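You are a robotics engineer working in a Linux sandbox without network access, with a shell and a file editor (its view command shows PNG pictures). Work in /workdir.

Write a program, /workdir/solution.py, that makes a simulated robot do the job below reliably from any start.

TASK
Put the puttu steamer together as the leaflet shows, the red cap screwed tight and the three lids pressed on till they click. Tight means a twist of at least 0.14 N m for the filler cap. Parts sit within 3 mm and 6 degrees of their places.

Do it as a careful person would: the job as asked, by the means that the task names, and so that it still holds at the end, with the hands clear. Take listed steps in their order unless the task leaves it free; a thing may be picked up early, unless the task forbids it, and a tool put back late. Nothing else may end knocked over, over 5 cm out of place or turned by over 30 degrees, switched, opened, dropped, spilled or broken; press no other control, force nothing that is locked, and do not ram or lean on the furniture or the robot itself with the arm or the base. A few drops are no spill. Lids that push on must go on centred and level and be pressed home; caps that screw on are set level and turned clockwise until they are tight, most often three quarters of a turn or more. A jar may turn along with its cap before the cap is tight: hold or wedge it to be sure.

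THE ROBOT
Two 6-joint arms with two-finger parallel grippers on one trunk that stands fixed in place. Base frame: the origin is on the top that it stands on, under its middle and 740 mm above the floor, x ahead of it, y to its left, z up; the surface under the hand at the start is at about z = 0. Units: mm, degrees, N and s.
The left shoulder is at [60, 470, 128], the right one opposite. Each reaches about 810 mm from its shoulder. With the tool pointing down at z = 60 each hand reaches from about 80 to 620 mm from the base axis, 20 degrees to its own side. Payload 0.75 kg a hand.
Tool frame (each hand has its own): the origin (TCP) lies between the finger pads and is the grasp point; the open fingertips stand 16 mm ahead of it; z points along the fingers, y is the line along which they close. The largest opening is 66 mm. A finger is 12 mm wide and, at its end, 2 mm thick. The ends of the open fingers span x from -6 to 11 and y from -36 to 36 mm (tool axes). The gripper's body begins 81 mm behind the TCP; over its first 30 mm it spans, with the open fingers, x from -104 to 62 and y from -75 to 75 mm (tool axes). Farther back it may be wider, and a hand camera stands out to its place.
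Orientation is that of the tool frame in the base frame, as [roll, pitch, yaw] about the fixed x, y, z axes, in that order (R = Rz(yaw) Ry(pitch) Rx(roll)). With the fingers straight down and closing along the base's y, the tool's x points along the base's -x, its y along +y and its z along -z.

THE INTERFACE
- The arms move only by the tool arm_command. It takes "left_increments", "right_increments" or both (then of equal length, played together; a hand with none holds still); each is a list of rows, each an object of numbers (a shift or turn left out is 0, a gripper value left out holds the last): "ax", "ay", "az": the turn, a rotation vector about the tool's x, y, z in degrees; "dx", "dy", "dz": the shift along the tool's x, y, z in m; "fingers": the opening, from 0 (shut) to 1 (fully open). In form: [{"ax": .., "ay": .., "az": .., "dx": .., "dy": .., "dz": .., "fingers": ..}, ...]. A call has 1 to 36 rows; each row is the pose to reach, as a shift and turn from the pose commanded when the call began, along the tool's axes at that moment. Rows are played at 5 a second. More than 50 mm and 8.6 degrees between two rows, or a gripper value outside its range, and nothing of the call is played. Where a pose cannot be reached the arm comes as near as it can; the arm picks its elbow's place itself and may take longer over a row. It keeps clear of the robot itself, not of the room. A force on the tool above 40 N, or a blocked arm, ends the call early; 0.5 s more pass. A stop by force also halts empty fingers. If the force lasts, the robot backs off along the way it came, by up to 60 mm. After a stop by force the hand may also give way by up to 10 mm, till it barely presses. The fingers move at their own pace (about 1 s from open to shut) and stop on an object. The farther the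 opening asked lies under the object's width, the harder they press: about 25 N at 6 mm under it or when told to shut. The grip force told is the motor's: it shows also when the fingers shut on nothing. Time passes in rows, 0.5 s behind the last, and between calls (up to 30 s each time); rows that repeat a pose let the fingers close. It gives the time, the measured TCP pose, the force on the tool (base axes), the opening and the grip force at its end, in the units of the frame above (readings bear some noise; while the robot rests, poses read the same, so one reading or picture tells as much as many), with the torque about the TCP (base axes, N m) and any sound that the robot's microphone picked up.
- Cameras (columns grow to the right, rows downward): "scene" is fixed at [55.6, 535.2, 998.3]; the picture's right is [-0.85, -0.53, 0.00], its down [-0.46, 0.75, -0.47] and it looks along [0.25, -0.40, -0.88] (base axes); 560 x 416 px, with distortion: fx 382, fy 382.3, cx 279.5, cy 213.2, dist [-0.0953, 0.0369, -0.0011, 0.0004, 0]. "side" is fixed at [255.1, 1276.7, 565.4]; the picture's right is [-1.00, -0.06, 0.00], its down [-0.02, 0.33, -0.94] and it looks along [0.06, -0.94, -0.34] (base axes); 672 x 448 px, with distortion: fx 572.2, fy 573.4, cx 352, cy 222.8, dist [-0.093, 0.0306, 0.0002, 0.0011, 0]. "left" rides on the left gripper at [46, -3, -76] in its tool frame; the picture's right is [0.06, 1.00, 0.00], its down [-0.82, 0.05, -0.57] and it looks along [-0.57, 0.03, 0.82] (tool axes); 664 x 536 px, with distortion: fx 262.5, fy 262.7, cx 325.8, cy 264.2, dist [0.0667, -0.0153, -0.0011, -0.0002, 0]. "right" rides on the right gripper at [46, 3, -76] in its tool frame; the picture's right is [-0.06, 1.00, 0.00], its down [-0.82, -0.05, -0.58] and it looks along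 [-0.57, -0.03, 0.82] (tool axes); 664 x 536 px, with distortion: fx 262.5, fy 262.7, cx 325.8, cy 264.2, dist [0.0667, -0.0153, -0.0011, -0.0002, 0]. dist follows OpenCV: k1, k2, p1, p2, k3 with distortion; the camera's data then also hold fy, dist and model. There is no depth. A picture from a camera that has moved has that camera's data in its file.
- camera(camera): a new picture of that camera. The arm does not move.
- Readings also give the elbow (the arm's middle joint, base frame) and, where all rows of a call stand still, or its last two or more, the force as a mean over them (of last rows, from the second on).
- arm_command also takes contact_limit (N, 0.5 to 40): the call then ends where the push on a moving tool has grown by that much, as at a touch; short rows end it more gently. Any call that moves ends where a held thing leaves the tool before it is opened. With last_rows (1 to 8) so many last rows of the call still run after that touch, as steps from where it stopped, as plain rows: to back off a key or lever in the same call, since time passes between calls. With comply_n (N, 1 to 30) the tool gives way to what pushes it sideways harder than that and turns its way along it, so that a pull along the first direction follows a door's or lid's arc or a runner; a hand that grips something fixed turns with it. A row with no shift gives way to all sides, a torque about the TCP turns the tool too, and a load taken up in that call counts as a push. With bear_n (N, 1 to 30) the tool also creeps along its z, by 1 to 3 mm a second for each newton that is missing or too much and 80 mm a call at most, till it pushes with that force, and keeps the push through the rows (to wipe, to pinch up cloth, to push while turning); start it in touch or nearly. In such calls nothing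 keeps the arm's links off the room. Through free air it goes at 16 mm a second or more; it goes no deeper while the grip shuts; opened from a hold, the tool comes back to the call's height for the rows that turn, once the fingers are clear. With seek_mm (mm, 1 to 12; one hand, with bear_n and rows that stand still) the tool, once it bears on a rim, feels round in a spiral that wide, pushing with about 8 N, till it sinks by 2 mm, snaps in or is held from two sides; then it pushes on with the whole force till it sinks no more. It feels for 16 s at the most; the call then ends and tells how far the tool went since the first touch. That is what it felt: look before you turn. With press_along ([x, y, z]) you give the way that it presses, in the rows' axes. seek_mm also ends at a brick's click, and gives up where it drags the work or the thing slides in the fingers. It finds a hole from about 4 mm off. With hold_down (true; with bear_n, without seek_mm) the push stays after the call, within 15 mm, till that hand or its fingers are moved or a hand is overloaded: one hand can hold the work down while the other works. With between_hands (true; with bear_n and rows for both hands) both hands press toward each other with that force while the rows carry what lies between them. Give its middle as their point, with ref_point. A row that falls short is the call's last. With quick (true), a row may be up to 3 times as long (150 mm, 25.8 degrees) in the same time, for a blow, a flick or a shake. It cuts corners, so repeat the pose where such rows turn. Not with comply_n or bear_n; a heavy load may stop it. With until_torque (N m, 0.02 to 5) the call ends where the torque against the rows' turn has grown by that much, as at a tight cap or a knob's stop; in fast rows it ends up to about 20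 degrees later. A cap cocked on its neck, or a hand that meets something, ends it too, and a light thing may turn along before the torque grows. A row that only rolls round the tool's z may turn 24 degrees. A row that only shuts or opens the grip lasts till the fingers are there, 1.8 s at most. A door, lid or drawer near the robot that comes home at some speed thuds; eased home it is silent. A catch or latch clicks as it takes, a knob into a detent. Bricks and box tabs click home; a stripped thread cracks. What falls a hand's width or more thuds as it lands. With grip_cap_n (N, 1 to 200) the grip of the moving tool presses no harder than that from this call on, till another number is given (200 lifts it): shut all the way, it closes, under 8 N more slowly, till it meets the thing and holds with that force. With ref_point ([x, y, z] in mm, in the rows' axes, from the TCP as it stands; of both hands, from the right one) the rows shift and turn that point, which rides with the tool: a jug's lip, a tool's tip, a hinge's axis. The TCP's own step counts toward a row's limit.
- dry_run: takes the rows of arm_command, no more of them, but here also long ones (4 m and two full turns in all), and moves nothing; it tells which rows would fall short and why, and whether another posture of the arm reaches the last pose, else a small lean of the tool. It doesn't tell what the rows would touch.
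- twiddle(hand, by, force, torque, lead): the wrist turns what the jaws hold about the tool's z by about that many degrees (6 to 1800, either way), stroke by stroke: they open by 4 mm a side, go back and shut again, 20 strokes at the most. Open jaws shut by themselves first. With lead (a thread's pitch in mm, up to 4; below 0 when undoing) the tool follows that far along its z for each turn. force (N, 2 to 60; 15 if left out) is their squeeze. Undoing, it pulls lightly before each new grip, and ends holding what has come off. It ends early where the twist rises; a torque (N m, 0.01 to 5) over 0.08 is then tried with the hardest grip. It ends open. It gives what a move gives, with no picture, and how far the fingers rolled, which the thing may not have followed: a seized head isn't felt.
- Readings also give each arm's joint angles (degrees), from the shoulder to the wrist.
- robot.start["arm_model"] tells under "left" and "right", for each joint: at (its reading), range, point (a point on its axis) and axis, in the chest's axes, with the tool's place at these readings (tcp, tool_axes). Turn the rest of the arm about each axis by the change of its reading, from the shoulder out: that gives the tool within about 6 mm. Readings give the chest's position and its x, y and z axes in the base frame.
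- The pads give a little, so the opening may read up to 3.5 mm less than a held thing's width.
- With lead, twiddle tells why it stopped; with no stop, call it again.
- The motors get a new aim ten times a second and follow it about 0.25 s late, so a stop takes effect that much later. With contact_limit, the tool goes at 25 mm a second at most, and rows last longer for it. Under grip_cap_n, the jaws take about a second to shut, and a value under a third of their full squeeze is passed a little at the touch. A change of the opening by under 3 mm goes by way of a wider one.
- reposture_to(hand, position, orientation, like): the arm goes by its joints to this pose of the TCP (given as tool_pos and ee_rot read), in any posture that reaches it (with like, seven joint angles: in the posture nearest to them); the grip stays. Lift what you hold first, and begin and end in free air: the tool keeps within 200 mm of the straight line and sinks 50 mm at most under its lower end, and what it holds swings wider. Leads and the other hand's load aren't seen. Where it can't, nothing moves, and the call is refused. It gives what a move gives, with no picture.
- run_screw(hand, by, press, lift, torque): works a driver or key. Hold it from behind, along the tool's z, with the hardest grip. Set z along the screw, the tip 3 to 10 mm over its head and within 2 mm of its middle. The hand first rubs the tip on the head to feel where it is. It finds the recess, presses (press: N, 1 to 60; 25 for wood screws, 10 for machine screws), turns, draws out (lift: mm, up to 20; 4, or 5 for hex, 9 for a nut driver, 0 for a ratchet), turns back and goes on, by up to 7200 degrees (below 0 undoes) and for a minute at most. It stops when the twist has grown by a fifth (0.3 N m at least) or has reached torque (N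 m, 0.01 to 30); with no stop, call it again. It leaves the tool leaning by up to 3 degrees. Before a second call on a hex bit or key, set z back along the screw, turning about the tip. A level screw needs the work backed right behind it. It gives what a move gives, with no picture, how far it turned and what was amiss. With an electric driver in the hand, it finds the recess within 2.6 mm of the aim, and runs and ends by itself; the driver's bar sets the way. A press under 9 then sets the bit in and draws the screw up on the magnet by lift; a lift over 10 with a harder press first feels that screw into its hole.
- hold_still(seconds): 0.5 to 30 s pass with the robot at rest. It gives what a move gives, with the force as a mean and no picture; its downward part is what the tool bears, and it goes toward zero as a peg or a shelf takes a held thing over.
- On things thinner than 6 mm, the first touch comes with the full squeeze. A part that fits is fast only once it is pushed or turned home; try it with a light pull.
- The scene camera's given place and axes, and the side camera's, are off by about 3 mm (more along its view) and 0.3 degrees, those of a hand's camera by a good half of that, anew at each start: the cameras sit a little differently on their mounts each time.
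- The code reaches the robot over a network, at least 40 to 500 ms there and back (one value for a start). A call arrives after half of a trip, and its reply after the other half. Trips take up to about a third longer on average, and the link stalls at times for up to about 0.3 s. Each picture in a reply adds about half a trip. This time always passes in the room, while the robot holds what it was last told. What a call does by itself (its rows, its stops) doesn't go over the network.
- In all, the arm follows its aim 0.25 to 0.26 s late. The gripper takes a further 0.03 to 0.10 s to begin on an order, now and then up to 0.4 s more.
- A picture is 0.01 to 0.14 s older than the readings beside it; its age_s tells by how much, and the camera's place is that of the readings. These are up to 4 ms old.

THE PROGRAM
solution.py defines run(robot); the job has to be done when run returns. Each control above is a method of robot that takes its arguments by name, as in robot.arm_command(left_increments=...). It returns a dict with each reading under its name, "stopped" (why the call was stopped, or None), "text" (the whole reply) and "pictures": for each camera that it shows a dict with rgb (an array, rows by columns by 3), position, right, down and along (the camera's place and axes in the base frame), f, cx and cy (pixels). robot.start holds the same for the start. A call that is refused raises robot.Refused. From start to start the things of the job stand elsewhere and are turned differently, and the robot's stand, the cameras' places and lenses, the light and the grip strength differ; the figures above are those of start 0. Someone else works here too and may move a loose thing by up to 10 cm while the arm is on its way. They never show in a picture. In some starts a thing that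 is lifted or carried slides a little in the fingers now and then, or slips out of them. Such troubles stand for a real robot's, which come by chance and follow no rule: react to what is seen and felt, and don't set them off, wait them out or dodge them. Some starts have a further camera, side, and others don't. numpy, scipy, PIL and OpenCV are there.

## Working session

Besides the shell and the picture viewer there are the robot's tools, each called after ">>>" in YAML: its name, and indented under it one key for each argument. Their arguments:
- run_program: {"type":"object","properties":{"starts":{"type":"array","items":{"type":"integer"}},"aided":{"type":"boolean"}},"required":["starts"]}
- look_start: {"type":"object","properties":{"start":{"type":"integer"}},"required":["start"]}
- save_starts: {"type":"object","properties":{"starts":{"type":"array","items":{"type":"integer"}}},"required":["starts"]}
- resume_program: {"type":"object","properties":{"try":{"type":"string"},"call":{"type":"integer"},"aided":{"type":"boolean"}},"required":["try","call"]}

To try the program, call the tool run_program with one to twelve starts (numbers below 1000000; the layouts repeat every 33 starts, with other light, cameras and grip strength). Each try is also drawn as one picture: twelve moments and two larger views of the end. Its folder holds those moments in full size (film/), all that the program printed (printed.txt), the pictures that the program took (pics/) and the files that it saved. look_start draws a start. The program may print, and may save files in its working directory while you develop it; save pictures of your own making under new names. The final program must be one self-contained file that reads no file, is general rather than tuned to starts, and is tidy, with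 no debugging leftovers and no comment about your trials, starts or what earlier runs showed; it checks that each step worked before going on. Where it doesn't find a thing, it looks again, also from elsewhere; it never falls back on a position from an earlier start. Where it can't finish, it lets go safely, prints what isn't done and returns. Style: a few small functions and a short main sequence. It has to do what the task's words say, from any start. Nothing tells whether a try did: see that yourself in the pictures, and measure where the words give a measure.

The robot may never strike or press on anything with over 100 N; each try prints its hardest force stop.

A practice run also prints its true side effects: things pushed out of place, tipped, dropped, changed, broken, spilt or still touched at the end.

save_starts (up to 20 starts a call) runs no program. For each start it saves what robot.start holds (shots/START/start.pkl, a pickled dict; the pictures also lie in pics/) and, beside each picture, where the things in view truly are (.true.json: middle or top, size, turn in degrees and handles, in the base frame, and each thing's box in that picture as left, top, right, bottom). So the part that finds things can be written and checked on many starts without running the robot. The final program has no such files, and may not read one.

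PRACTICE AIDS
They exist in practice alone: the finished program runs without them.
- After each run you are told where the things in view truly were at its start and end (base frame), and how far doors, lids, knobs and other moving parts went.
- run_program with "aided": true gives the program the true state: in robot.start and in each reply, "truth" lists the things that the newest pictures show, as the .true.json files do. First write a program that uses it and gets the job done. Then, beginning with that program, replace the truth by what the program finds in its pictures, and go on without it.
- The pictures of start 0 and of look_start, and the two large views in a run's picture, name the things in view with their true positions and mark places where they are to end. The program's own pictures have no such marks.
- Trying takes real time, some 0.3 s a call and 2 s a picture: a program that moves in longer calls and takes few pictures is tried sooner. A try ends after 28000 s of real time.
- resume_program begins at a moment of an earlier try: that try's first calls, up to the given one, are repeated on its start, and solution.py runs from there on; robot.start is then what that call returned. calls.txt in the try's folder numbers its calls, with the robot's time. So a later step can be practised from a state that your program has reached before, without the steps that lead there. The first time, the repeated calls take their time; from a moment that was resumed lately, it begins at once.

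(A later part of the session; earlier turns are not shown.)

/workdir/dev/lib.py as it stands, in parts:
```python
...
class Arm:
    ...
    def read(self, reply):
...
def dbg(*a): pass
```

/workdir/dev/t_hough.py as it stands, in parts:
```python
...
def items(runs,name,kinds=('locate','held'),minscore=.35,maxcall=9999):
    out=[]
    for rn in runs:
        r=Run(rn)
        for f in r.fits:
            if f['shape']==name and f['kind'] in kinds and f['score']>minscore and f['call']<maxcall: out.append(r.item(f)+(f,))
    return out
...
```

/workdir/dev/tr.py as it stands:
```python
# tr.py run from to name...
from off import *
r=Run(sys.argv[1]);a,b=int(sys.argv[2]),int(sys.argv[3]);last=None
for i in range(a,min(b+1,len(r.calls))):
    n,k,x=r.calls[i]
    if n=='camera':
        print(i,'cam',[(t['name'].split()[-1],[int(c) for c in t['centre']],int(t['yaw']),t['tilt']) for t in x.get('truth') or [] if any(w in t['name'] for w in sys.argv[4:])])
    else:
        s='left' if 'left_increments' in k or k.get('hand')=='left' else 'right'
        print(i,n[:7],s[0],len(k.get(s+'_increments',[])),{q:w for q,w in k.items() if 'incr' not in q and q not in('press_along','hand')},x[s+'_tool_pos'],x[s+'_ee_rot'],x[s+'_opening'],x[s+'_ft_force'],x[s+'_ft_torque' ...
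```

```bash
cd /workdir; grep -n '==\|EVENT\|shut\|result' runs/016_start47/dbg.txt | cut -c1-170 | sed -n 28,110p
```

```text
249:269 611s shut 10.20 32.00 [-2.4  9.   0.8]
271:294 651s result [-0.   0.5 15.2] 1.89 0.86
272:294 651s == sieve [ 175.8 -191.9   45.6] 0.23 left 40.00 91.27 3.93 False
276:303 666s shut 10.50 31.50 [-0.2  2.5 -0.1]
291:321 696s result [-0.9  0.6 14.6] 2.05 0.00
292:321 696s == sieve [511.2   4.9  46.2] 0.53 right 30.00 91.91 2.77 False
296:330 716s shut 10.50 32.20 [-10.4  -9.4  -0.2]
310:347 745s result [ 0.4  0.4 15.1] 0.70 0.83
311:347 745s == coir grip [176.4  76.6  19.3] 0.03 right 20.00 30.49 1.11 False
315:356 762s shut 57.80 31.70 [-1.1 -5.3  1.6]
330:373 788s result [ 0.4  1.4 34.2] 0.50 0.93
331:373 788s == coir grip [408.3 511.8  30.2] 21.50 left 20.00 30.49 1.43 False
335:383 810s shut 3.50 31.80 [1.3 2.8 5.1]
336:383 810s == TROUBLE the coir grip was missed 
372:432 926s == stock [] [('cap', np.True_), ('tube', np.True_), ('tube', np.True_), ('tube', np.True_), ('sieve', True), ('sieve', True), ('sieve', True), ('coir grip', 
373:432 926s == coir grip [427.4 498.9  31.5] 0.06 left -20.00 28.78 2.53 False
377:440 946s shut 58.20 31.90 [2.9 0.5 4.4]
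393:458 979s result [-1.5  1.  35.6] 1.02 0.00
394:458 979s == TROUBLE the coir grip is not to be seen in its place 
423:505 1096s == stock [] [('cap', np.True_), ('tube', np.True_), ('tube', np.True_), ('tube', np.True_), ('sieve', True), ('sieve', True), ('sieve', True), ('coir grip',
424:505 1096s == settle coir grip [-1.5  1.  35.6] 0.52 left -20.00 4.11
426:507 1109s == TROUBLE the coir grip is not where it was 
455:554 1226s == stock [] [('cap', np.True_), ('tube', np.True_), ('tube', np.True_), ('tube', np.True_), ('sieve', True), ('sieve', True), ('sieve', True), ('coir grip',
456:554 1226s == settle coir grip [-1.5  1.  35.6] 0.23 left -20.00 3.94
458:556 1240s == TROUBLE the coir grip is not where it was 
487:597 1336s == stock [] [('cap', np.True_), ('tube', np.True_), ('tube', np.True_), ('tube', np.True_), ('sieve', True), ('sieve', True), ('sieve', True), ('coir grip',
488:597 1336s == settle coir grip [-1.5  1.  35.6] 0.34 left -20.00 3.83
490:599 1348s == TROUBLE the coir grip is not where it was 
519:646 1463s == stock [] [('cap', np.True_), ('tube', np.True_), ('tube', np.True_), ('tube', np.True_), ('sieve', True), ('sieve', True), ('sieve', True), ('coir grip',
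520:646 1463s == settle coir grip [-1.5  1.  35.6] 0.46 left -20.00 3.84
522:648 1476s == TROUBLE the coir grip is not where it was 
551:695 1590s == stock [] [('cap', np.True_), ('tube', np.True_), ('tube', np.True_), ('tube', np.True_), ('sieve', True), ('sieve', True), ('sieve', True), ('coir grip',
552:695 1590s == settle coir grip [-1.5  1.  35.6] 0.07 left -20.00 3.93
554:697 1603s == TROUBLE the coir grip is not where it was 
583:736 1694s == stock [] [('cap', np.True_), ('tube', np.True_), ('tube', np.True_), ('tube', np.True_), ('sieve', True), ('sieve', True), ('sieve', True), ('coir grip',
584:736 1694s == settle coir grip [-1.5  1.  35.6] 0.60 left -20.00 4.27
586:738 1707s == TROUBLE the coir grip is not where it was 
615:779 1804s == stock [] [('cap', np.True_), ('tube', np.True_), ('tube', np.True_), ('tube', np.True_), ('sieve', True), ('sieve', True), ('sieve', True), ('coir grip',
616:779 1804s == settle coir grip [-1.5  1.  35.6] 0.53 left -20.00 4.81
618:781 1817s == TROUBLE the coir grip is not where it was 
647:826 1928s == stock [] [('cap', np.True_), ('tube', np.True_), ('tube', np.True_), ('tube', np.True_), ('sieve', True), ('sieve', True), ('sieve', True), ('coir grip',
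648:826 1928s == settle coir grip [-1.5  1.  35.6] 0.46 left -20.00 4.18
650:828 1940s == TROUBLE the coir grip is not where it was 
679:875 2053s == stock [] [('cap', np.True_), ('tube', np.True_), ('tube', np.True_), ('tube', np.True_), ('sieve', True), ('sieve', True), ('sieve', True), ('coir grip',
680:875 2053s == settle coir grip [-1.5  1.  35.6] 0.13 left -20.00 3.82
682:877 2065s == TROUBLE the coir grip is not where it was 
711:924 2179s == stock [] [('cap', np.True_), ('tube', np.True_), ('tube', np.True_), ('tube', np.True_), ('sieve', True), ('sieve', True), ('sieve', True), ('coir grip',
712:924 2179s == settle coir grip [-1.5  1.  35.6] 0.96 left -20.00 4.01
714:926 2191s == TROUBLE the coir grip is not where it was 
743:972 2301s == stock [] [('cap', np.True_), ('tube', np.True_), ('tube', np.True_), ('tube', np.True_), ('sieve', True), ('sieve', True), ('sieve', True), ('coir grip',
744:972 2301s == settle coir grip [-1.5  1.  35.6] 0.31 left -20.00 3.88
746:974 2311s == TROUBLE the coir grip is not where it was 
775:1020 2424s == stock [] [('cap', np.True_), ('tube', np.True_), ('tube', np.True_), ('tube', np.True_), ('sieve', True), ('sieve', True), ('sieve', True), ('coir grip'
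776:1020 2424s == settle coir grip [-1.5  1.  35.6] 0.22 left -20.00 3.75
778:1022 2434s == TROUBLE the coir grip is not where it was 
807:1063 2535s == stock [] [('cap', np.True_), ('tube', np.True_), ('tube', np.True_), ('tube', np.True_), ('sieve', True), ('sieve', True), ('sieve', True), ('coir grip'
808:1063 2535s == settle coir grip [-1.5  1.  35.6] 0.30 left -20.00 3.87
810:1065 2545s == TROUBLE the coir grip is not where it was 
839:1112 2659s == stock [] [('cap', np.True_), ('tube', np.True_), ('tube', np.True_), ('tube', np.True_), ('sieve', True), ('sieve', True), ('sieve', True), ('coir grip'
840:1112 2659s == settle coir grip [-1.5  1.  35.6] 0.54 left -20.00 3.87
842:1114 2669s == TROUBLE the coir grip is not where it was 
871:1155 2766s == stock [] [('cap', np.True_), ('tube', np.True_), ('tube', np.True_), ('tube', np.True_), ('sieve', True), ('sieve', True), ('sieve', True), ('coir grip'
872:1155 2766s == settle coir grip [-1.5  1.  35.6] 0.07 left -20.00 3.76
874:1157 2776s == TROUBLE the coir grip is not where it was 
903:1202 2888s == stock [] [('cap', np.True_), ('tube', np.True_), ('tube', np.True_), ('tube', np.True_), ('sieve', True), ('sieve', True), ('sieve', True), ('coir grip'
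904:1202 2888s == settle coir grip [-1.5  1.  35.6] 0.09 left -20.00 3.79
906:1204 2898s == TROUBLE the coir grip is not where it was 
935:1243 2993s == stock [] [('cap', np.True_), ('tube', np.True_), ('tube', np.True_), ('tube', np.True_), ('sieve', True), ('sieve', True), ('sieve', True), ('coir grip'
936:1243 2993s == settle coir grip [-1.5  1.  35.6] 0.25 left -20.00 3.87
938:1245 3003s == TROUBLE the coir grip is not where it was 
967:1292 3119s == stock [] [('cap', np.True_), ('tube', np.True_), ('tube', np.True_), ('tube', np.True_), ('sieve', True), ('sieve', True), ('sieve', True), ('coir grip'
968:1292 3119s == settle coir grip [-1.5  1.  35.6] 0.20 left -20.00 3.96
970:1294 3129s == TROUBLE the coir grip is not where it was 
```

```bash
cd /workdir && grep '==\|EVENT\|SLID' runs/016_start57/dbg.txt | cut -c1-230 | head -70
```

```text
45 94s == stock [] []
45 94s == cap [ 115.9 -180.    11.3] 0.04 right 10.00 22.30 1.35 False
66 157s SLID 0.80 0.98
72 166s == stroke left 0.00 64
88 209s == stroke left 0.00 64
104 251s == stroke left 0.00 64
120 297s == stroke left 0.00 64
130 326s EVENT stopped in row 29 (left hand): the torque grew by the amount asked; the commanded pose is now the measured one
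138 336s == tube [407.5 255.4  75.6] 0.38 left 10.00 104.37 0.15 False
165 379s == tube [308.4 419.1  74.8] 0.34 left 10.00 104.37 0.16 False
192 423s == tube [619.3 367.8  32.5] 90.65 left 120.00 62.17 7.98 tube@[120. 172.  28.] t92
215 474s == tube [118.  173.8  29.2] 93.02 left 50.00 104.49 4.03 False
242 519s == sieve [ 374.8 -233.1   58.4] 0.64 right 0.00 92.00 4.26 sieve@[141.    4.   43.9] t0
263 562s == sieve [140.7   6.4  47.7] 0.59 left 10.00 92.28 1.26 False
286 604s SLID 0.75 0.91
292 615s == sieve [  82.1 -252.6   13.7] 97.21 right -50.00 46.51 7.53 sieve@[120.  -80.   43.9] t0
313 661s == sieve [118.  -77.5  45.3] 1.12 left 20.00 92.25 1.84 False
340 711s == sieve [ 236.7 -459.    13.5] 103.24 right 100.00 42.73 10.68 sieve@[ 204. -227.   25.] t100
353 739s EVENT stopped in row 18 (right hand): the held thing left the tool; the commanded pose is now the measured one
353 739s == TROUBLE stopped in row 18 (right hand): the held thing left the tool; the commanded pose is now the measured one 
410 868s == stock [] [('cap', np.True_), ('tube', np.True_), ('tube', np.True_), ('tube', np.True_), ('sieve', True), ('sieve', True)]
410 868s == sieve [ 323.2 -553.2   12.6] 99.82 right 60.00 49.17 8.70 sieve@[120.  -80.   43.9] t0
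430 925s == sieve [116.9 -76.5  46.8] 0.25 left 20.00 92.25 1.82 False
458 978s == coir grip [413.3 535.8  21.3] 0.16 left 10.00 30.34 0.91 False
466 994s EVENT stops so far: 1, the hardest at 40 N | stopped in row 8 (left hand): the force on the tool passed its limit at 40 N (the readings are from after the stop); the commanded pose is now the measured one
466 994s == TROUBLE stopped in row 8 (left hand): the force on the tool passed its limit at 40 N (the readings are from after the stop); the commanded pose is now the measured one 
513 1103s == stock [] [('cap', np.True_), ('tube', np.True_), ('tube', np.True_), ('tube', np.True_), ('sieve', True), ('sieve', True), ('sieve', True)]
513 1103s == coir grip [276.4 304.3  32.1] 0.07 left -10.00 29.47 1.39 False
526 1136s SLID 0.46 0.93
526 1136s == TROUBLE a pose lies out of reach 
529 1144s EVENT stops so far: 1, the hardest at 40 N | stopped in row 13 (left hand): the held thing left the tool; the commanded pose is now the measured one
575 1253s == stock [] [('cap', np.True_), ('tube', np.True_), ('tube', np.True_), ('tube', np.True_), ('sieve', True), ('sieve', True), ('sieve', True)]
575 1253s == coir grip [419.3 533.8  21.8] 0.60 left 20.00 30.49 1.57 False
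601 1307s == coir grip [289.7 336.4  32.2] 0.09 left 20.00 30.49 1.82 False
630 1356s == coir grip [216.4 457.9  31.8] 0.07 left -20.00 28.78 2.27 False
657 1402s == TROUBLE the coir grip is not to be seen in its place 
703 1514s == stock [] [('cap', np.True_), ('tube', np.True_), ('tube', np.True_), ('tube', np.True_), ('sieve', True), ('sieve', True), ('sieve', True), ('coir grip', np.True_), ('coir grip', np.True_), ('coir grip', False)]
703 1514s == settle coir grip [ 0.7 -0.5 38. ] 0.85 left 0.00 2.40
719 1547s == lid [ 267.6 -120.9   28.9] 0.06 left 20.00 34.25 0.97 False
743 1589s EVENT heard: snap | stops so far: 1, the hardest at 40 N
748 1596s == lid [ 413.7 -144.7   28.4] 0.06 right 30.00 33.91 1.93 False
761 1620s == TROUBLE a pose lies out of reach 
818 1748s == stock [] [('cap', np.True_), ('tube', np.True_), ('tube', np.True_), ('tube', np.True_), ('sieve', True), ('sieve', True), ('sieve', True), ('coir grip', np.True_), ('coir grip', np.True_), ('coir grip', np.True_), ('
818 1748s == lid [ 370.3 -227.4   28.3] 0.05 right 40.00 33.27 2.93 False
836 1789s EVENT heard: snap | stops so far: 1, the hardest at 40 N
842 1796s == lid [ 360.2 -433.    16.5] 0.03 right 20.00 34.25 0.99 False
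865 1834s EVENT heard: snap | stops so far: 1, the hardest at 40 N
```

```bash
cd /workdir && sed -n '331,336p;373,396p;405,428p' runs/016_start47/dbg.txt | cut -c1-190; cd dev; cat show.py | head -30
```

```text
373 788s == coir grip [408.3 511.8  30.2] 21.50 left 20.00 30.49 1.43 False
377 800s locate v377 coir grip@[408.1 512.4  28.7] t21 0.88 [-0.2  0.6 -1.5  0.5  0.1 -0. ]
379 802s locate v379 coir grip@[408.2 512.2  28.6] t21 0.88 [ 0.1 -0.2 -0.1  0.  -0.  -0. ]
382 808s at grip [ 0.2 -0.8  1.1  0.3 -0.1 -0.4]
383 810s shut 3.50 31.80 [1.3 2.8 5.1]
383 810s == TROUBLE the coir grip was missed 
432 926s == coir grip [427.4 498.9  31.5] 0.06 left -20.00 28.78 2.53 False
434 936s locate v434 coir grip@[427.5 499.4  31.5] t0 1.00 [ 0.2  0.6 -0.1 -0.  -0.   0. ]
436 939s locate v436 coir grip@[427.6 499.5  31.5] t0 0.99 [ 0.1  0.   0.1  0.   0.  -0. ]
439 944s at grip [-0.1  1.1  1.1 -0.   0.2  0. ]
440 946s shut 58.20 31.90 [2.9 0.5 4.4]
442 949s held v442 coir grip@[424.9 501.1  70.7] t1 0.91 [-0.2  0.5 -0.9 -0.3  0.5 -0.1]
442 949s fitting 2.41 30 22
445 958s held v445 coir grip@[398.   57.8 255.7] t1 0.91 [-0.  -0.  -0.   0.3 -0.   0.1]
445 958s locate v445 tube@[398.5  56.7 146.9] t1 0.91 [ 0.4 -1.   0.7 -0.6  0.3 -0. ]
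447 960s held v447 coir grip@[397.   55.7 250. ] t0 0.95 [ 0.   0.  -0.1  0.1  0.1  0. ]
447 960s locate v447 tube@[398.7  56.5 146.4] t1 0.85 [ 0.2 -0.2 -0.5 -0.  -0.   0. ]
448 963s over [1.1 0.4 3.5] [  8.2 -12.1   4.9]
449 965s over [0.5 0.7 3.7] [  7.4 -12.    5.6]
450 966s over [-0.9  1.2  2.4] [  8.7 -11.9   4.5]
451 968s entered [-1.5  0.8 -9.5] [ 6.1 -7.2  2.5]
452 968s held v452 coir grip@[398.3  58.9 218.9] t1 0.89 [-0.1 -0.   0.1  0.3 -0.3  0.1]
453 972s down [-1.3  1.1 65.4] [  6.7 -10.3   2.9]
455 975s opened [ 0.1 -0.6 -0.1  0.1  0.1 -0.1] [ 1.9 -2.1 -1.5]
458 979s locate v458 tube@[399.8  56.2 145.8] t1 1.00 [ 1.1 -0.3 -0.6 -0.1 -0.9  0. ]
458 979s locate v458 coir grip@[399.4  57.9 138.7] t1 0.00 [-0.  0.  0. -0. -0. -0.]
458 979s result [-1.5  1.  35.6] 1.02 0.00
458 979s == TROUBLE the coir grip is not to be seen in its place 
505 1096s locate v482 pot@[347.2  55.9  49.4] t0 0.86 [ 0.2 -0.  -1.1  0.1 -0.2  0.1]
505 1096s locate v482 tube@[322.    9.9 143. ] t0 0.73 [ 0.1  0.8  1.2  0.9 -0.3 -0. ]
505 1096s guess [ 474. -296.   12.] lid@[ 483.1 -297.1   28.8] t3 0.90 14.27
505 1096s locate v472 lid@[ 483.  -297.1   28.7] t3 0.91 [ 0.5 -0.4 -6.3  7.8 12.1  0. ]
505 1096s guess [ 474. -296.   12.] lid@[ 483.  -297.1   28.7] t3 0.91 14.63
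505 1096s spot [ 474. -296.   12.] 0.90 0.00 0.44 lid@[ 483.  -297.1   28.7] t3 0.91
505 1096s locate v470 lid@[ 374.4 -418.1   17.1] t0 0.78 [ 0.8 -0.7  1.6 -0.1 -0.   0. ]
505 1096s guess [ 366. -413.    0.] lid@[ 374.4 -418.1   17.1] t0 0.78 10.10
505 1096s locate v470 lid@[ 374.6 -418.3   19. ] t6 0.77 [ 1.1 -1.1 -4.   9.7  5.8 -0. ]
505 1096s guess [ 366. -413.    0.] lid@[ 374.6 -418.3   19. ] t6 0.77 9.61
505 1096s locate v470 lid@[ 374.3 -418.3   18.4] t4 0.79 [ 0.5 -1.7 -4.6 12.7  1.4  0. ]
505 1096s guess [ 366. -413.    0.] lid@[ 374.3 -418.3   18.4] t4 0.79 10.17
505 1096s spot [ 366. -413.    0.] 0.90 0.00 0.19 lid@[ 374.3 -418.3   18.4] t4 0.79
505 1096s locate v466 coir grip@[276.6 454.1  32.1] t0 0.89 [ 0.4 -0.1  0.1 -0.1  0.   0. ]
505 1096s guess [264. 430.  12.] coir grip@[276.6 454.1  32.1] t0 0.89 16.06
505 1096s locate v466 coir grip@[275.3 451.7  34.7] t9 0.72 [ 0.7 -0.1 -4.8  7.  -2.8  0. ]
505 1096s guess [264. 430.  12.] coir grip@[275.3 451.7  34.7] t9 0.72 9.61
505 1096s locate v466 coir grip@[276.4 453.8  32.4] t1 0.87 [  3.    2.7  -7.1  10.3 -11.8  -0. ]
505 1096s guess [264. 430.  12.] coir grip@[276.4 453.8  32.4] t1 0.87 15.50
505 1096s spot [264. 430.  12.] 0.74 0.00 0.96 coir grip@[276.6 454.1  32.1] t0 0.89
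505 1096s == stock [] [('cap', np.True_), ('tube', np.True_), ('tube', np.True_), ('tube', np.True_), ('sieve', True), ('sieve', True), ('sieve', True), ('coir grip', np.True_), ('coir grip'
505 1096s == settle coir grip [-1.5  1.  35.6] 0.52 left -20.00 4.11
507 1109s locate v507 coir grip@[397.4  59.5 139.2] t0 0.00 [-0.   0.   0.  -0.5  0.2 -0. ]
507 1109s == TROUBLE the coir grip is not where it was 
554 1226s locate v528 pot@[347.3  55.8  49.9] t0 0.87 [ 0.2 -0.1  0.5 -0.1  0.3 -0.3]
554 1226s locate v528 tube@[321.8   9.7 145.4] t1 0.73 [-0.6 -0.4  1.7  0.3  0.   0. ]
# show.py run cols size item...   item: call[h|l|f][r]  (held/locate/full, r=raw)
from off import *
import re
r=Run(sys.argv[1]);cols,size=int(sys.argv[2]),int(sys.argv[3]);ims=[]
for a in sys.argv[4:]:
    m=re.match(r'(\d+)([hlf]?)(r?)',a);c=int(m[1])
    if m[2]=='f':
        v=r.view(c);im=(255*(v.rgb/255.)**.8).astype(np.uint8)
        for f in r.fits:
            if f['call']==c and not m[3]:
                w,p,o=r.item(f);dots(im,v.project(outline(p,w,o)[0]),r=8)
        cv2.putText(im,str(c),(3,20),0,.7,(255,255,0),2);ims.append(cv2.resize(im,(size,size*536//664),interpolation=cv2.INTER_AREA))
    else: ims+=r.show(c,{'h':'held','l':'locate','':None}[m[2]],size,bool(m[3]))
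mont(ims,'/workdir/view/a.png',cols)
```

```bash
cd /workdir/dev && python3 show.py 016_start47 2 664 377f 379f 458f 507f | head
```

```text
(no output)
```

View /workdir/view/a.png

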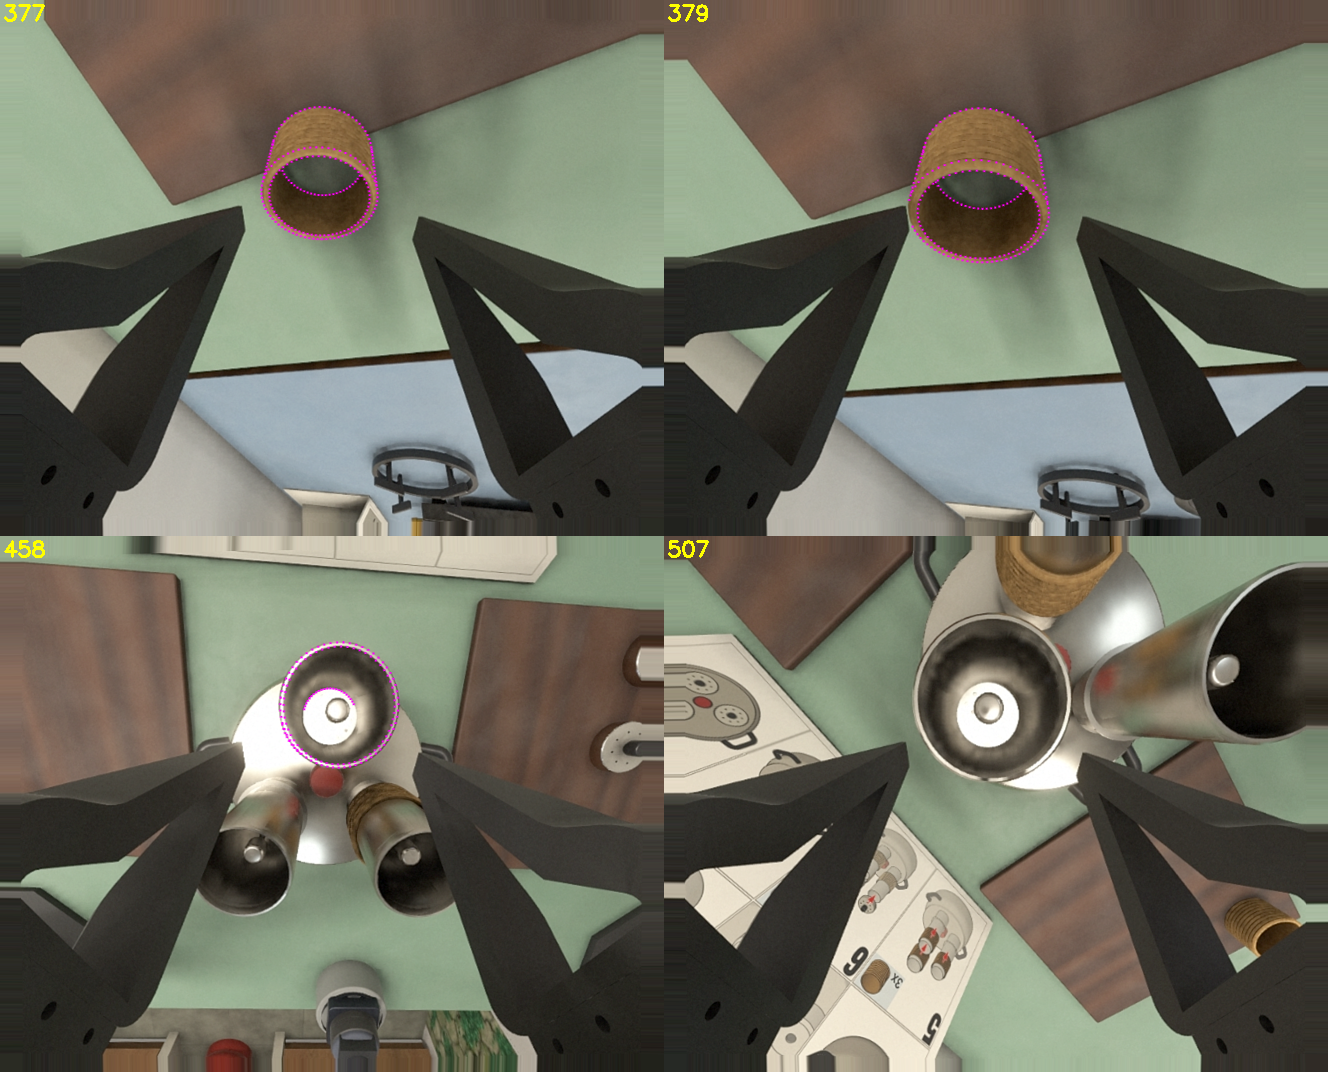

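```bash
cd /workdir/dev && python3 tr.py 016_start47 376 386 'coir grip' | cut -c1-260; grep -B8 'TROUBLE' ../runs/016_start30/dbg.txt ../runs/016_start35/dbg.txt | cut -d/ -f4- | cut -c1-150; grep -B6 -A3 '^466 .*EVENT' ../runs/016_start57/dbg.txt | cut -c1-150
```

```text
376 arm_com l 15 {} [392.4, 519.5, 100.1] [-172.5, 1.8, -119.1] 66.0 [2.0, 0.9, 2.7] [0.0, 0.1, -0.05]
377 cam [('grip', [407, 511, 29], -29, 21), ('grip', [275, 453, 32], -38, 0), ('grip', [319, 9, 138], 73, 0)]
378 arm_com l 6 {} [395.7, 519.1, 73.0] [-173.0, 2.0, -119.2] 66.0 [0.2, 1.2, 3.7] [-0.08, 0.13, -0.05]
379 cam [('grip', [407, 511, 29], -29, 21), ('grip', [275, 453, 32], -38, 0), ('grip', [319, 9, 138], 73, 0)]
380 arm_com l 2 {} [395.4, 519.0, 72.7] [-173.0, 2.0, -119.2] 66.0 [-0.2, 1.6, 2.9] [-0.04, 0.05, -0.06]
381 arm_com l 7 {} [400.4, 514.4, 43.9] [-173.1, 1.8, -119.1] 66.0 [0.4, 1.4, 3.8] [0.01, 0.07, -0.1]
382 arm_com l 7 {} [407.0, 513.2, 35.6] [-172.1, 2.3, -119.2] 66.0 [1.7, 1.2, 2.6] [-0.02, 0.08, 0.06]
383 arm_com l 2 {} [406.7, 513.4, 34.9] [-172.2, 2.5, -119.7] 3.5 [1.3, 2.8, 5.1] [0.01, 0.13, -0.11]
384 arm_com l 2 {} [406.7, 513.2, 34.7] [-172.1, 2.4, -119.7] 11.5 [1.2, 0.8, 2.7] [0.04, 0.1, -0.1]
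385 arm_com l 10 {} [394.1, 513.8, 78.8] [-173.0, 1.7, -119.1] 11.5 [-1.5, -0.1, -4.2] [-0.05, -0.09, -0.04]
386 arm_com l 2 {} [394.1, 514.7, 79.3] [-173.1, 1.8, -119.0] 66.0 [0.2, -0.5, -3.7] [-0.04, 0.02, -0.07]
dbg.txt-368 756s set down [-0.7  0.1 -1.8  0.  -0.2  0. ] [-0.6 -1.7 12.8]
dbg.txt-370 759s opened [1.2 0.  1.6 0.  0.1 0. ] [-0.2 -1.1  2.4]
dbg.txt-373 763s locate v373 coir grip@[204.    3.9  21.1] t0 0.94 [-0.4  0.5 -0.5  0.2  0.2  0. ]
dbg.txt-373 763s == coir grip [204.    3.9  21.1] 0.11 right 20.00 30.49 1.49 False
dbg.txt-378 778s locate v378 coir grip@[203.2   4.5  18.4] t0 0.83 [-0.8  0.7 -2.7  0.1 -0.2 -0. ]
dbg.txt-380 781s locate v380 coir grip@[203.3   4.6  18.2] t0 0.42 [ 0.   0.1 -0.2  0.  -0.  -0. ]
dbg.txt-383 786s at grip [ 0.3  0.2  0.4  0.1 -0.   0. ]
dbg.txt-384 788s shut 0.00 23.30 [-3.1 -6.9  0.8]
dbg.txt:384 788s == TROUBLE the coir grip was missed 
--
dbg.txt-515 982s opened [ 0.4  1.2  0.8 -0.1  0.2 -0.1] [0.3 1.8 1.1]
dbg.txt-518 986s locate v518 lid@[370.6 104.2 212.4] t0 0.79 [ 0.7 -0.   0.1 -0.4 -0.8  0. ]
dbg.txt-518 986s result [ -0.6   0.6 112.4] 0.32 0.79
dbg.txt-518 986s == lid [ 279.9 -160.4   28. ] 0.04 left 30.00 33.91 1.46 False
dbg.txt-521 992s locate v521 lid@[ 281.6 -159.5   29.5] t0 0.80 [ 1.6  0.9  1.5 -0.1 -0.   0. ]
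dbg.txt-523 994s locate v523 lid@[ 281.5 -159.4   29.7] t0 0.42 [-0.1  0.1  0.2  0.   0.   0. ]
dbg.txt-526 1000s at grip [-0.1  1.3  4.5 -0.3  0.2 -0.2]
dbg.txt-527 1001s shut 0.00 25.80 [-4.6 12.8  0. ]
dbg.txt:527 1001s == TROUBLE the lid was missed 
455 974s opened [-1.8  0.9 -0.2 -0.3 -0.5  0.1] [ 4.5 -8.2  2.5]
458 978s locate v458 sieve@[288.4  12.6 144.2] t0 0.84 [-0.5  0.5 -0.9  0.   0.3  0. ]
458 978s result [-0.2 -2.3 16.8] 0.18 0.84
458 978s == coir grip [413.3 535.8  21.3] 0.16 left 10.00 30.34 0.91 False
461 987s locate v461 coir grip@[413.6 536.8  21.2] t0 0.90 [ 0.3  1.  -0.1  0.1  0.1  0. ]
463 989s locate v463 coir grip@[413.5 536.8  21.2] t0 0.88 [-0.  -0.   0.   0.1 -0.1 -0. ]
466 994s EVENT stops so far: 1, the hardest at 40 N | stopped in row 8 (left hand): the force on the tool passed its limit at 40 N (the readings are f
466 994s == TROUBLE stopped in row 8 (left hand): the force on the tool passed its limit at 40 N (the readings are from after the stop); the commanded
513 1103s locate v489 pot@[317.3  58.1  51.1] t0 0.88 [-0.3  0.3  0.7  0.2  0.1  2.3]
513 1103s locate v512 tube@[291.1  12.1 146.5] t1 0.71 [ 0.1 -0.8 -0.  -0.5 -0.2  0. ]
```

```bash
cd /workdir/dev && python3 tr.py 016_start57 459 470 'coir grip' | cut -c1-200; python3 tr.py 016_start30 377 386 'coir grip' | grep cam | cut -c1-200;  python3 tr.py 016_start35 520 528 'vented lid' | grep cam | cut -c1-200; python3 show.py 016_start57 2 664 461f 463f; sed -n '/^513 .*== coir/,/^529/p' ../runs/016_start57/dbg.txt | cut -c1-200;  sed -n '/^748 .*== lid/,/^764/p' ../runs/016_start57/dbg.txt | cut -c1-200
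```

```text
459 arm_com l 13 {} [443.9, 269.8, 227.6] [-178.4, 17.0, 175.2] 65.9 [6.4, -3.5, 2.3] [0.01, 0.13, -0.09]
460 arm_com l 13 {} [412.5, 529.2, 87.6] [-179.9, 12.5, -131.8] 65.9 [5.9, 0.0, -0.6] [-0.04, 0.14, -0.01]
461 cam [('grip', [222, 456, 32], -29, 0), ('grip', [281, 302, 32], -144, 0), ('grip', [419, 533, 20], 82, 0)]
462 arm_com l 6 {} [412.9, 533.1, 63.2] [179.7, 11.9, -131.7] 65.9 [-2.4, -0.5, 1.4] [-0.02, 0.06, -0.02]
463 cam [('grip', [222, 456, 32], -29, 0), ('grip', [281, 302, 32], -144, 0), ('grip', [419, 533, 20], 82, 0)]
464 arm_com l 2 {} [412.9, 533.1, 63.2] [179.6, 11.9, -131.7] 65.9 [-2.5, -0.4, 1.1] [-0.02, 0.05, -0.05]
465 arm_com l 7 {} [427.4, 522.7, 53.0] [-177.7, 13.8, -132.4] 65.9 [0.6, -5.3, 16.7] [-0.41, -0.03, -0.03]
466 arm_com l 11 {} [429.0, 523.8, 53.7] [-177.5, 14.2, -132.8] 65.9 [-2.7, -1.1, 4.8] [0.0, -0.03, 0.04]
467 arm_com l 2 {} [429.1, 523.9, 53.7] [-177.4, 14.2, -132.8] 65.9 [-1.6, -0.4, 3.9] [-0.01, 0.14, 0.04]
468 arm_com l 15 {} [290.3, 472.5, 335.7] [177.6, 1.5, -179.6] 65.9 [0.5, 0.5, -2.9] [0.01, -0.08, 0.1]
469 arm_com r 2 {} [276.7, -481.6, 345.1] [-177.3, -0.6, -177.2] 65.5 [-0.6, -0.2, 0.0] [0.0, 0.02, 0.01]
470 arm_com l 22 {} [255.1, 382.4, 331.9] [-170.4, -32.3, -68.0] 65.9 [2.2, 0.6, 1.1] [-0.03, -0.03, -0.06]
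378 cam [('grip', [233, 252, 32], 21, 0), ('grip', [199, 3, 20], 58, 0), ('grip', [347, -139, 138], 129, 0)]
380 cam [('grip', [233, 252, 32], 21, 0), ('grip', [115, -26, 20], 58, 0), ('grip', [347, -139, 138], 129, 0)]
521 cam [('lid', [322, -405, 23], -16, 17), ('lid', [275, -160, 28], 8, 0), ('lid', [366, 103, 211], -142, 0)]
523 cam [('lid', [322, -405, 23], -16, 17), ('lid', [332, -207, 28], 9, 0), ('lid', [366, 103, 211], -142, 0)]
513 1103s == coir grip [276.4 304.3  32.1] 0.07 left -10.00 29.47 1.39 False
515 1118s locate v515 coir grip@[277.  303.5  31.1] t0 0.96 [ 0.6 -0.8 -1.   0.1  0.   0. ]
517 1120s locate v517 coir grip@[277.1 303.5  31.4] t0 0.94 [ 0.1 -0.   0.3  0.1 -0.   0. ]
520 1126s at grip [ 0.2  1.   0.1 -0.3  0.4 -0.1]
521 1127s shut 57.70 21.30 [ 1.5 -1.1  7.2]
523 1129s held v523 coir grip@[277.6 304.6  75.4] t1 0.92 [-0.2  0.4 -0.7  0.1  0.4  0. ]
523 1129s fitting 1.41 15 14
526 1136s SLID 0.46 0.93
526 1136s held v526 coir grip@[289.9  11.1 224.4] t1 0.93 [-4.3  0.4 26.9 -1.5  1.1 -0.2]
526 1136s locate v526 tube@[288.6  13.6 147.7] t2 0.79 [-2.5  1.5  1.2  2.   1.   0. ]
526 1136s == TROUBLE a pose lies out of reach 
529 1144s EVENT stops so far: 1, the hardest at 40 N | stopped in row 13 (left hand): the held thing left the tool; the commanded pose is now the measured one
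748 1596s == lid [ 413.7 -144.7   28.4] 0.06 right 30.00 33.91 1.93 False
751 1605s locate v751 lid@[ 413.1 -146.5   29.1] t0 0.69 [-0.6 -1.8  0.7  0.   0.1  0. ]
753 1607s locate v753 lid@[ 413.  -146.8   29.5] t0 0.74 [-0.1 -0.3  0.4  0.   0.   0. ]
756 1613s at grip [-0.8  0.2 -0.2  0.1  0.1 -0.4]
757 1614s shut 16.40 21.20 [-4.1 -3.3  0.9]
759 1616s held v759 lid@[ 411.4 -148.    68.2] t0 0.82 [ 0.4  1.3 -0.4  0.  -1.2 -0. ]
759 1616s fitting 5.83 0 3
761 1620s held v761 lid@[407.2  -5.8 256.3] t2 0.86 [ 0.1 -0.3  0.2 -0.3  0.1  0.2]
761 1620s locate v761 tube@[368.9  56.1 146. ] t1 0.81 [ 1.1 -1.4 -0.  -1.9  0.9 -0. ]
761 1620s == TROUBLE a pose lies out of reach 
764 1626s held v764 lid@[ 370.8 -221.9   68.5] t1 0.77 [ 0.3  0.   0.2 -0.  -0.5  0. ]
```

View /workdir/view/a.png

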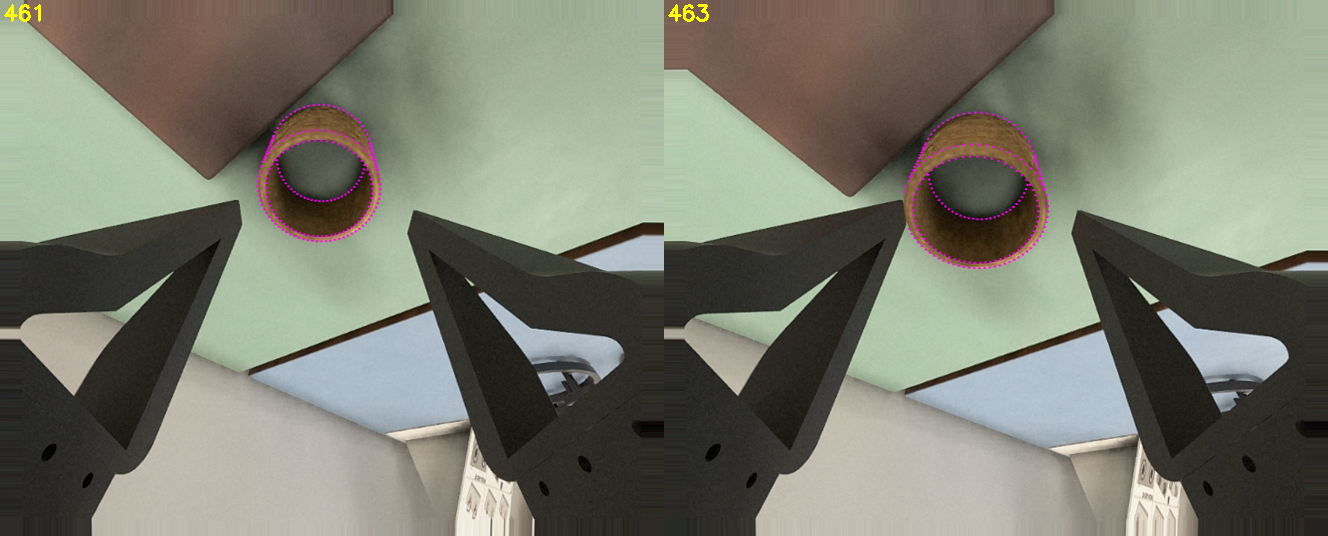

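```bash
cd /workdir/dev && cat > t2.py <<'E'
import glob,re,numpy as np,collections
R=collections.defaultdict(list)
for f in glob.glob('/workdir/runs/01[56]_*/dbg.txt'):
    L=open(f).read().split('\n')
    for i,l in enumerate(L):
        if 'at grip' in l and ' locate ' in L[i-1] and ' locate ' in L[i-2]:
            g=lambda s:re.search(r'locate v\d+ (.*)@.* t(\d+) ([\d.]+) ',s)
            a,b=g(L[i-2]),g(L[i-1]);e=[float(x) for x in re.search(r'\[(.*)\]',l)[1].split()]
            R[a[1]+('L' if int(a[2])>45 else '')].append((float(a[3]),float(b[3]),*e[:3]))
for k,v in R.items():
    v=np.array(v);print(k,len(v),'first',np.sort(v[:,0])[:4],'ratio',np.sort(v[:,1]/v[:,0])[:5].round(2),'err sd',v[:,2:].std(0).round(1),'max',np.abs(v[:,2:]).max(0))
E
python3 t2.py
```

```text
cap 126 first [0.67 0.68 0.7  0.7 ] ratio [0.78 0.83 0.84 0.87 0.89] err sd [0.9 0.7 2.3] max [2.7 2.  6.5]
tube 55 first [0.71 0.76 0.76 0.76] ratio [0.93 0.95 0.95 0.96 0.97] err sd [1.3 1.  1.1] max [4.  2.6 4.8]
sieve 78 first [0.76 0.77 0.8  0.81] ratio [0.86 0.9  0.92 0.93 0.93] err sd [0.9 0.8 0.9] max [2.2 3.1 2.8]
coir grip 73 first [0.72 0.74 0.76 0.8 ] ratio [0.51 0.87 0.91 0.93 0.94] err sd [1.1 1.  1. ] max [2.6 2.7 3.3]
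lid 70 first [0.63 0.64 0.66 0.69] ratio [0.52 0.89 0.91 0.91 0.93] err sd [1.  0.7 0.9] max [2.9 2.4 4.5]
tubeL 29 first [0.54 0.56 0.6  0.6 ] ratio [0.91 0.95 0.95 0.96 0.96] err sd [0.8 0.9 1.3] max [2.  1.9 3.5]
sieveL 21 first [0.73 0.76 0.78 0.78] ratio [0.88 0.92 0.93 0.93 0.94] err sd [1.  0.8 1.2] max [2.5 1.6 5.1]
```

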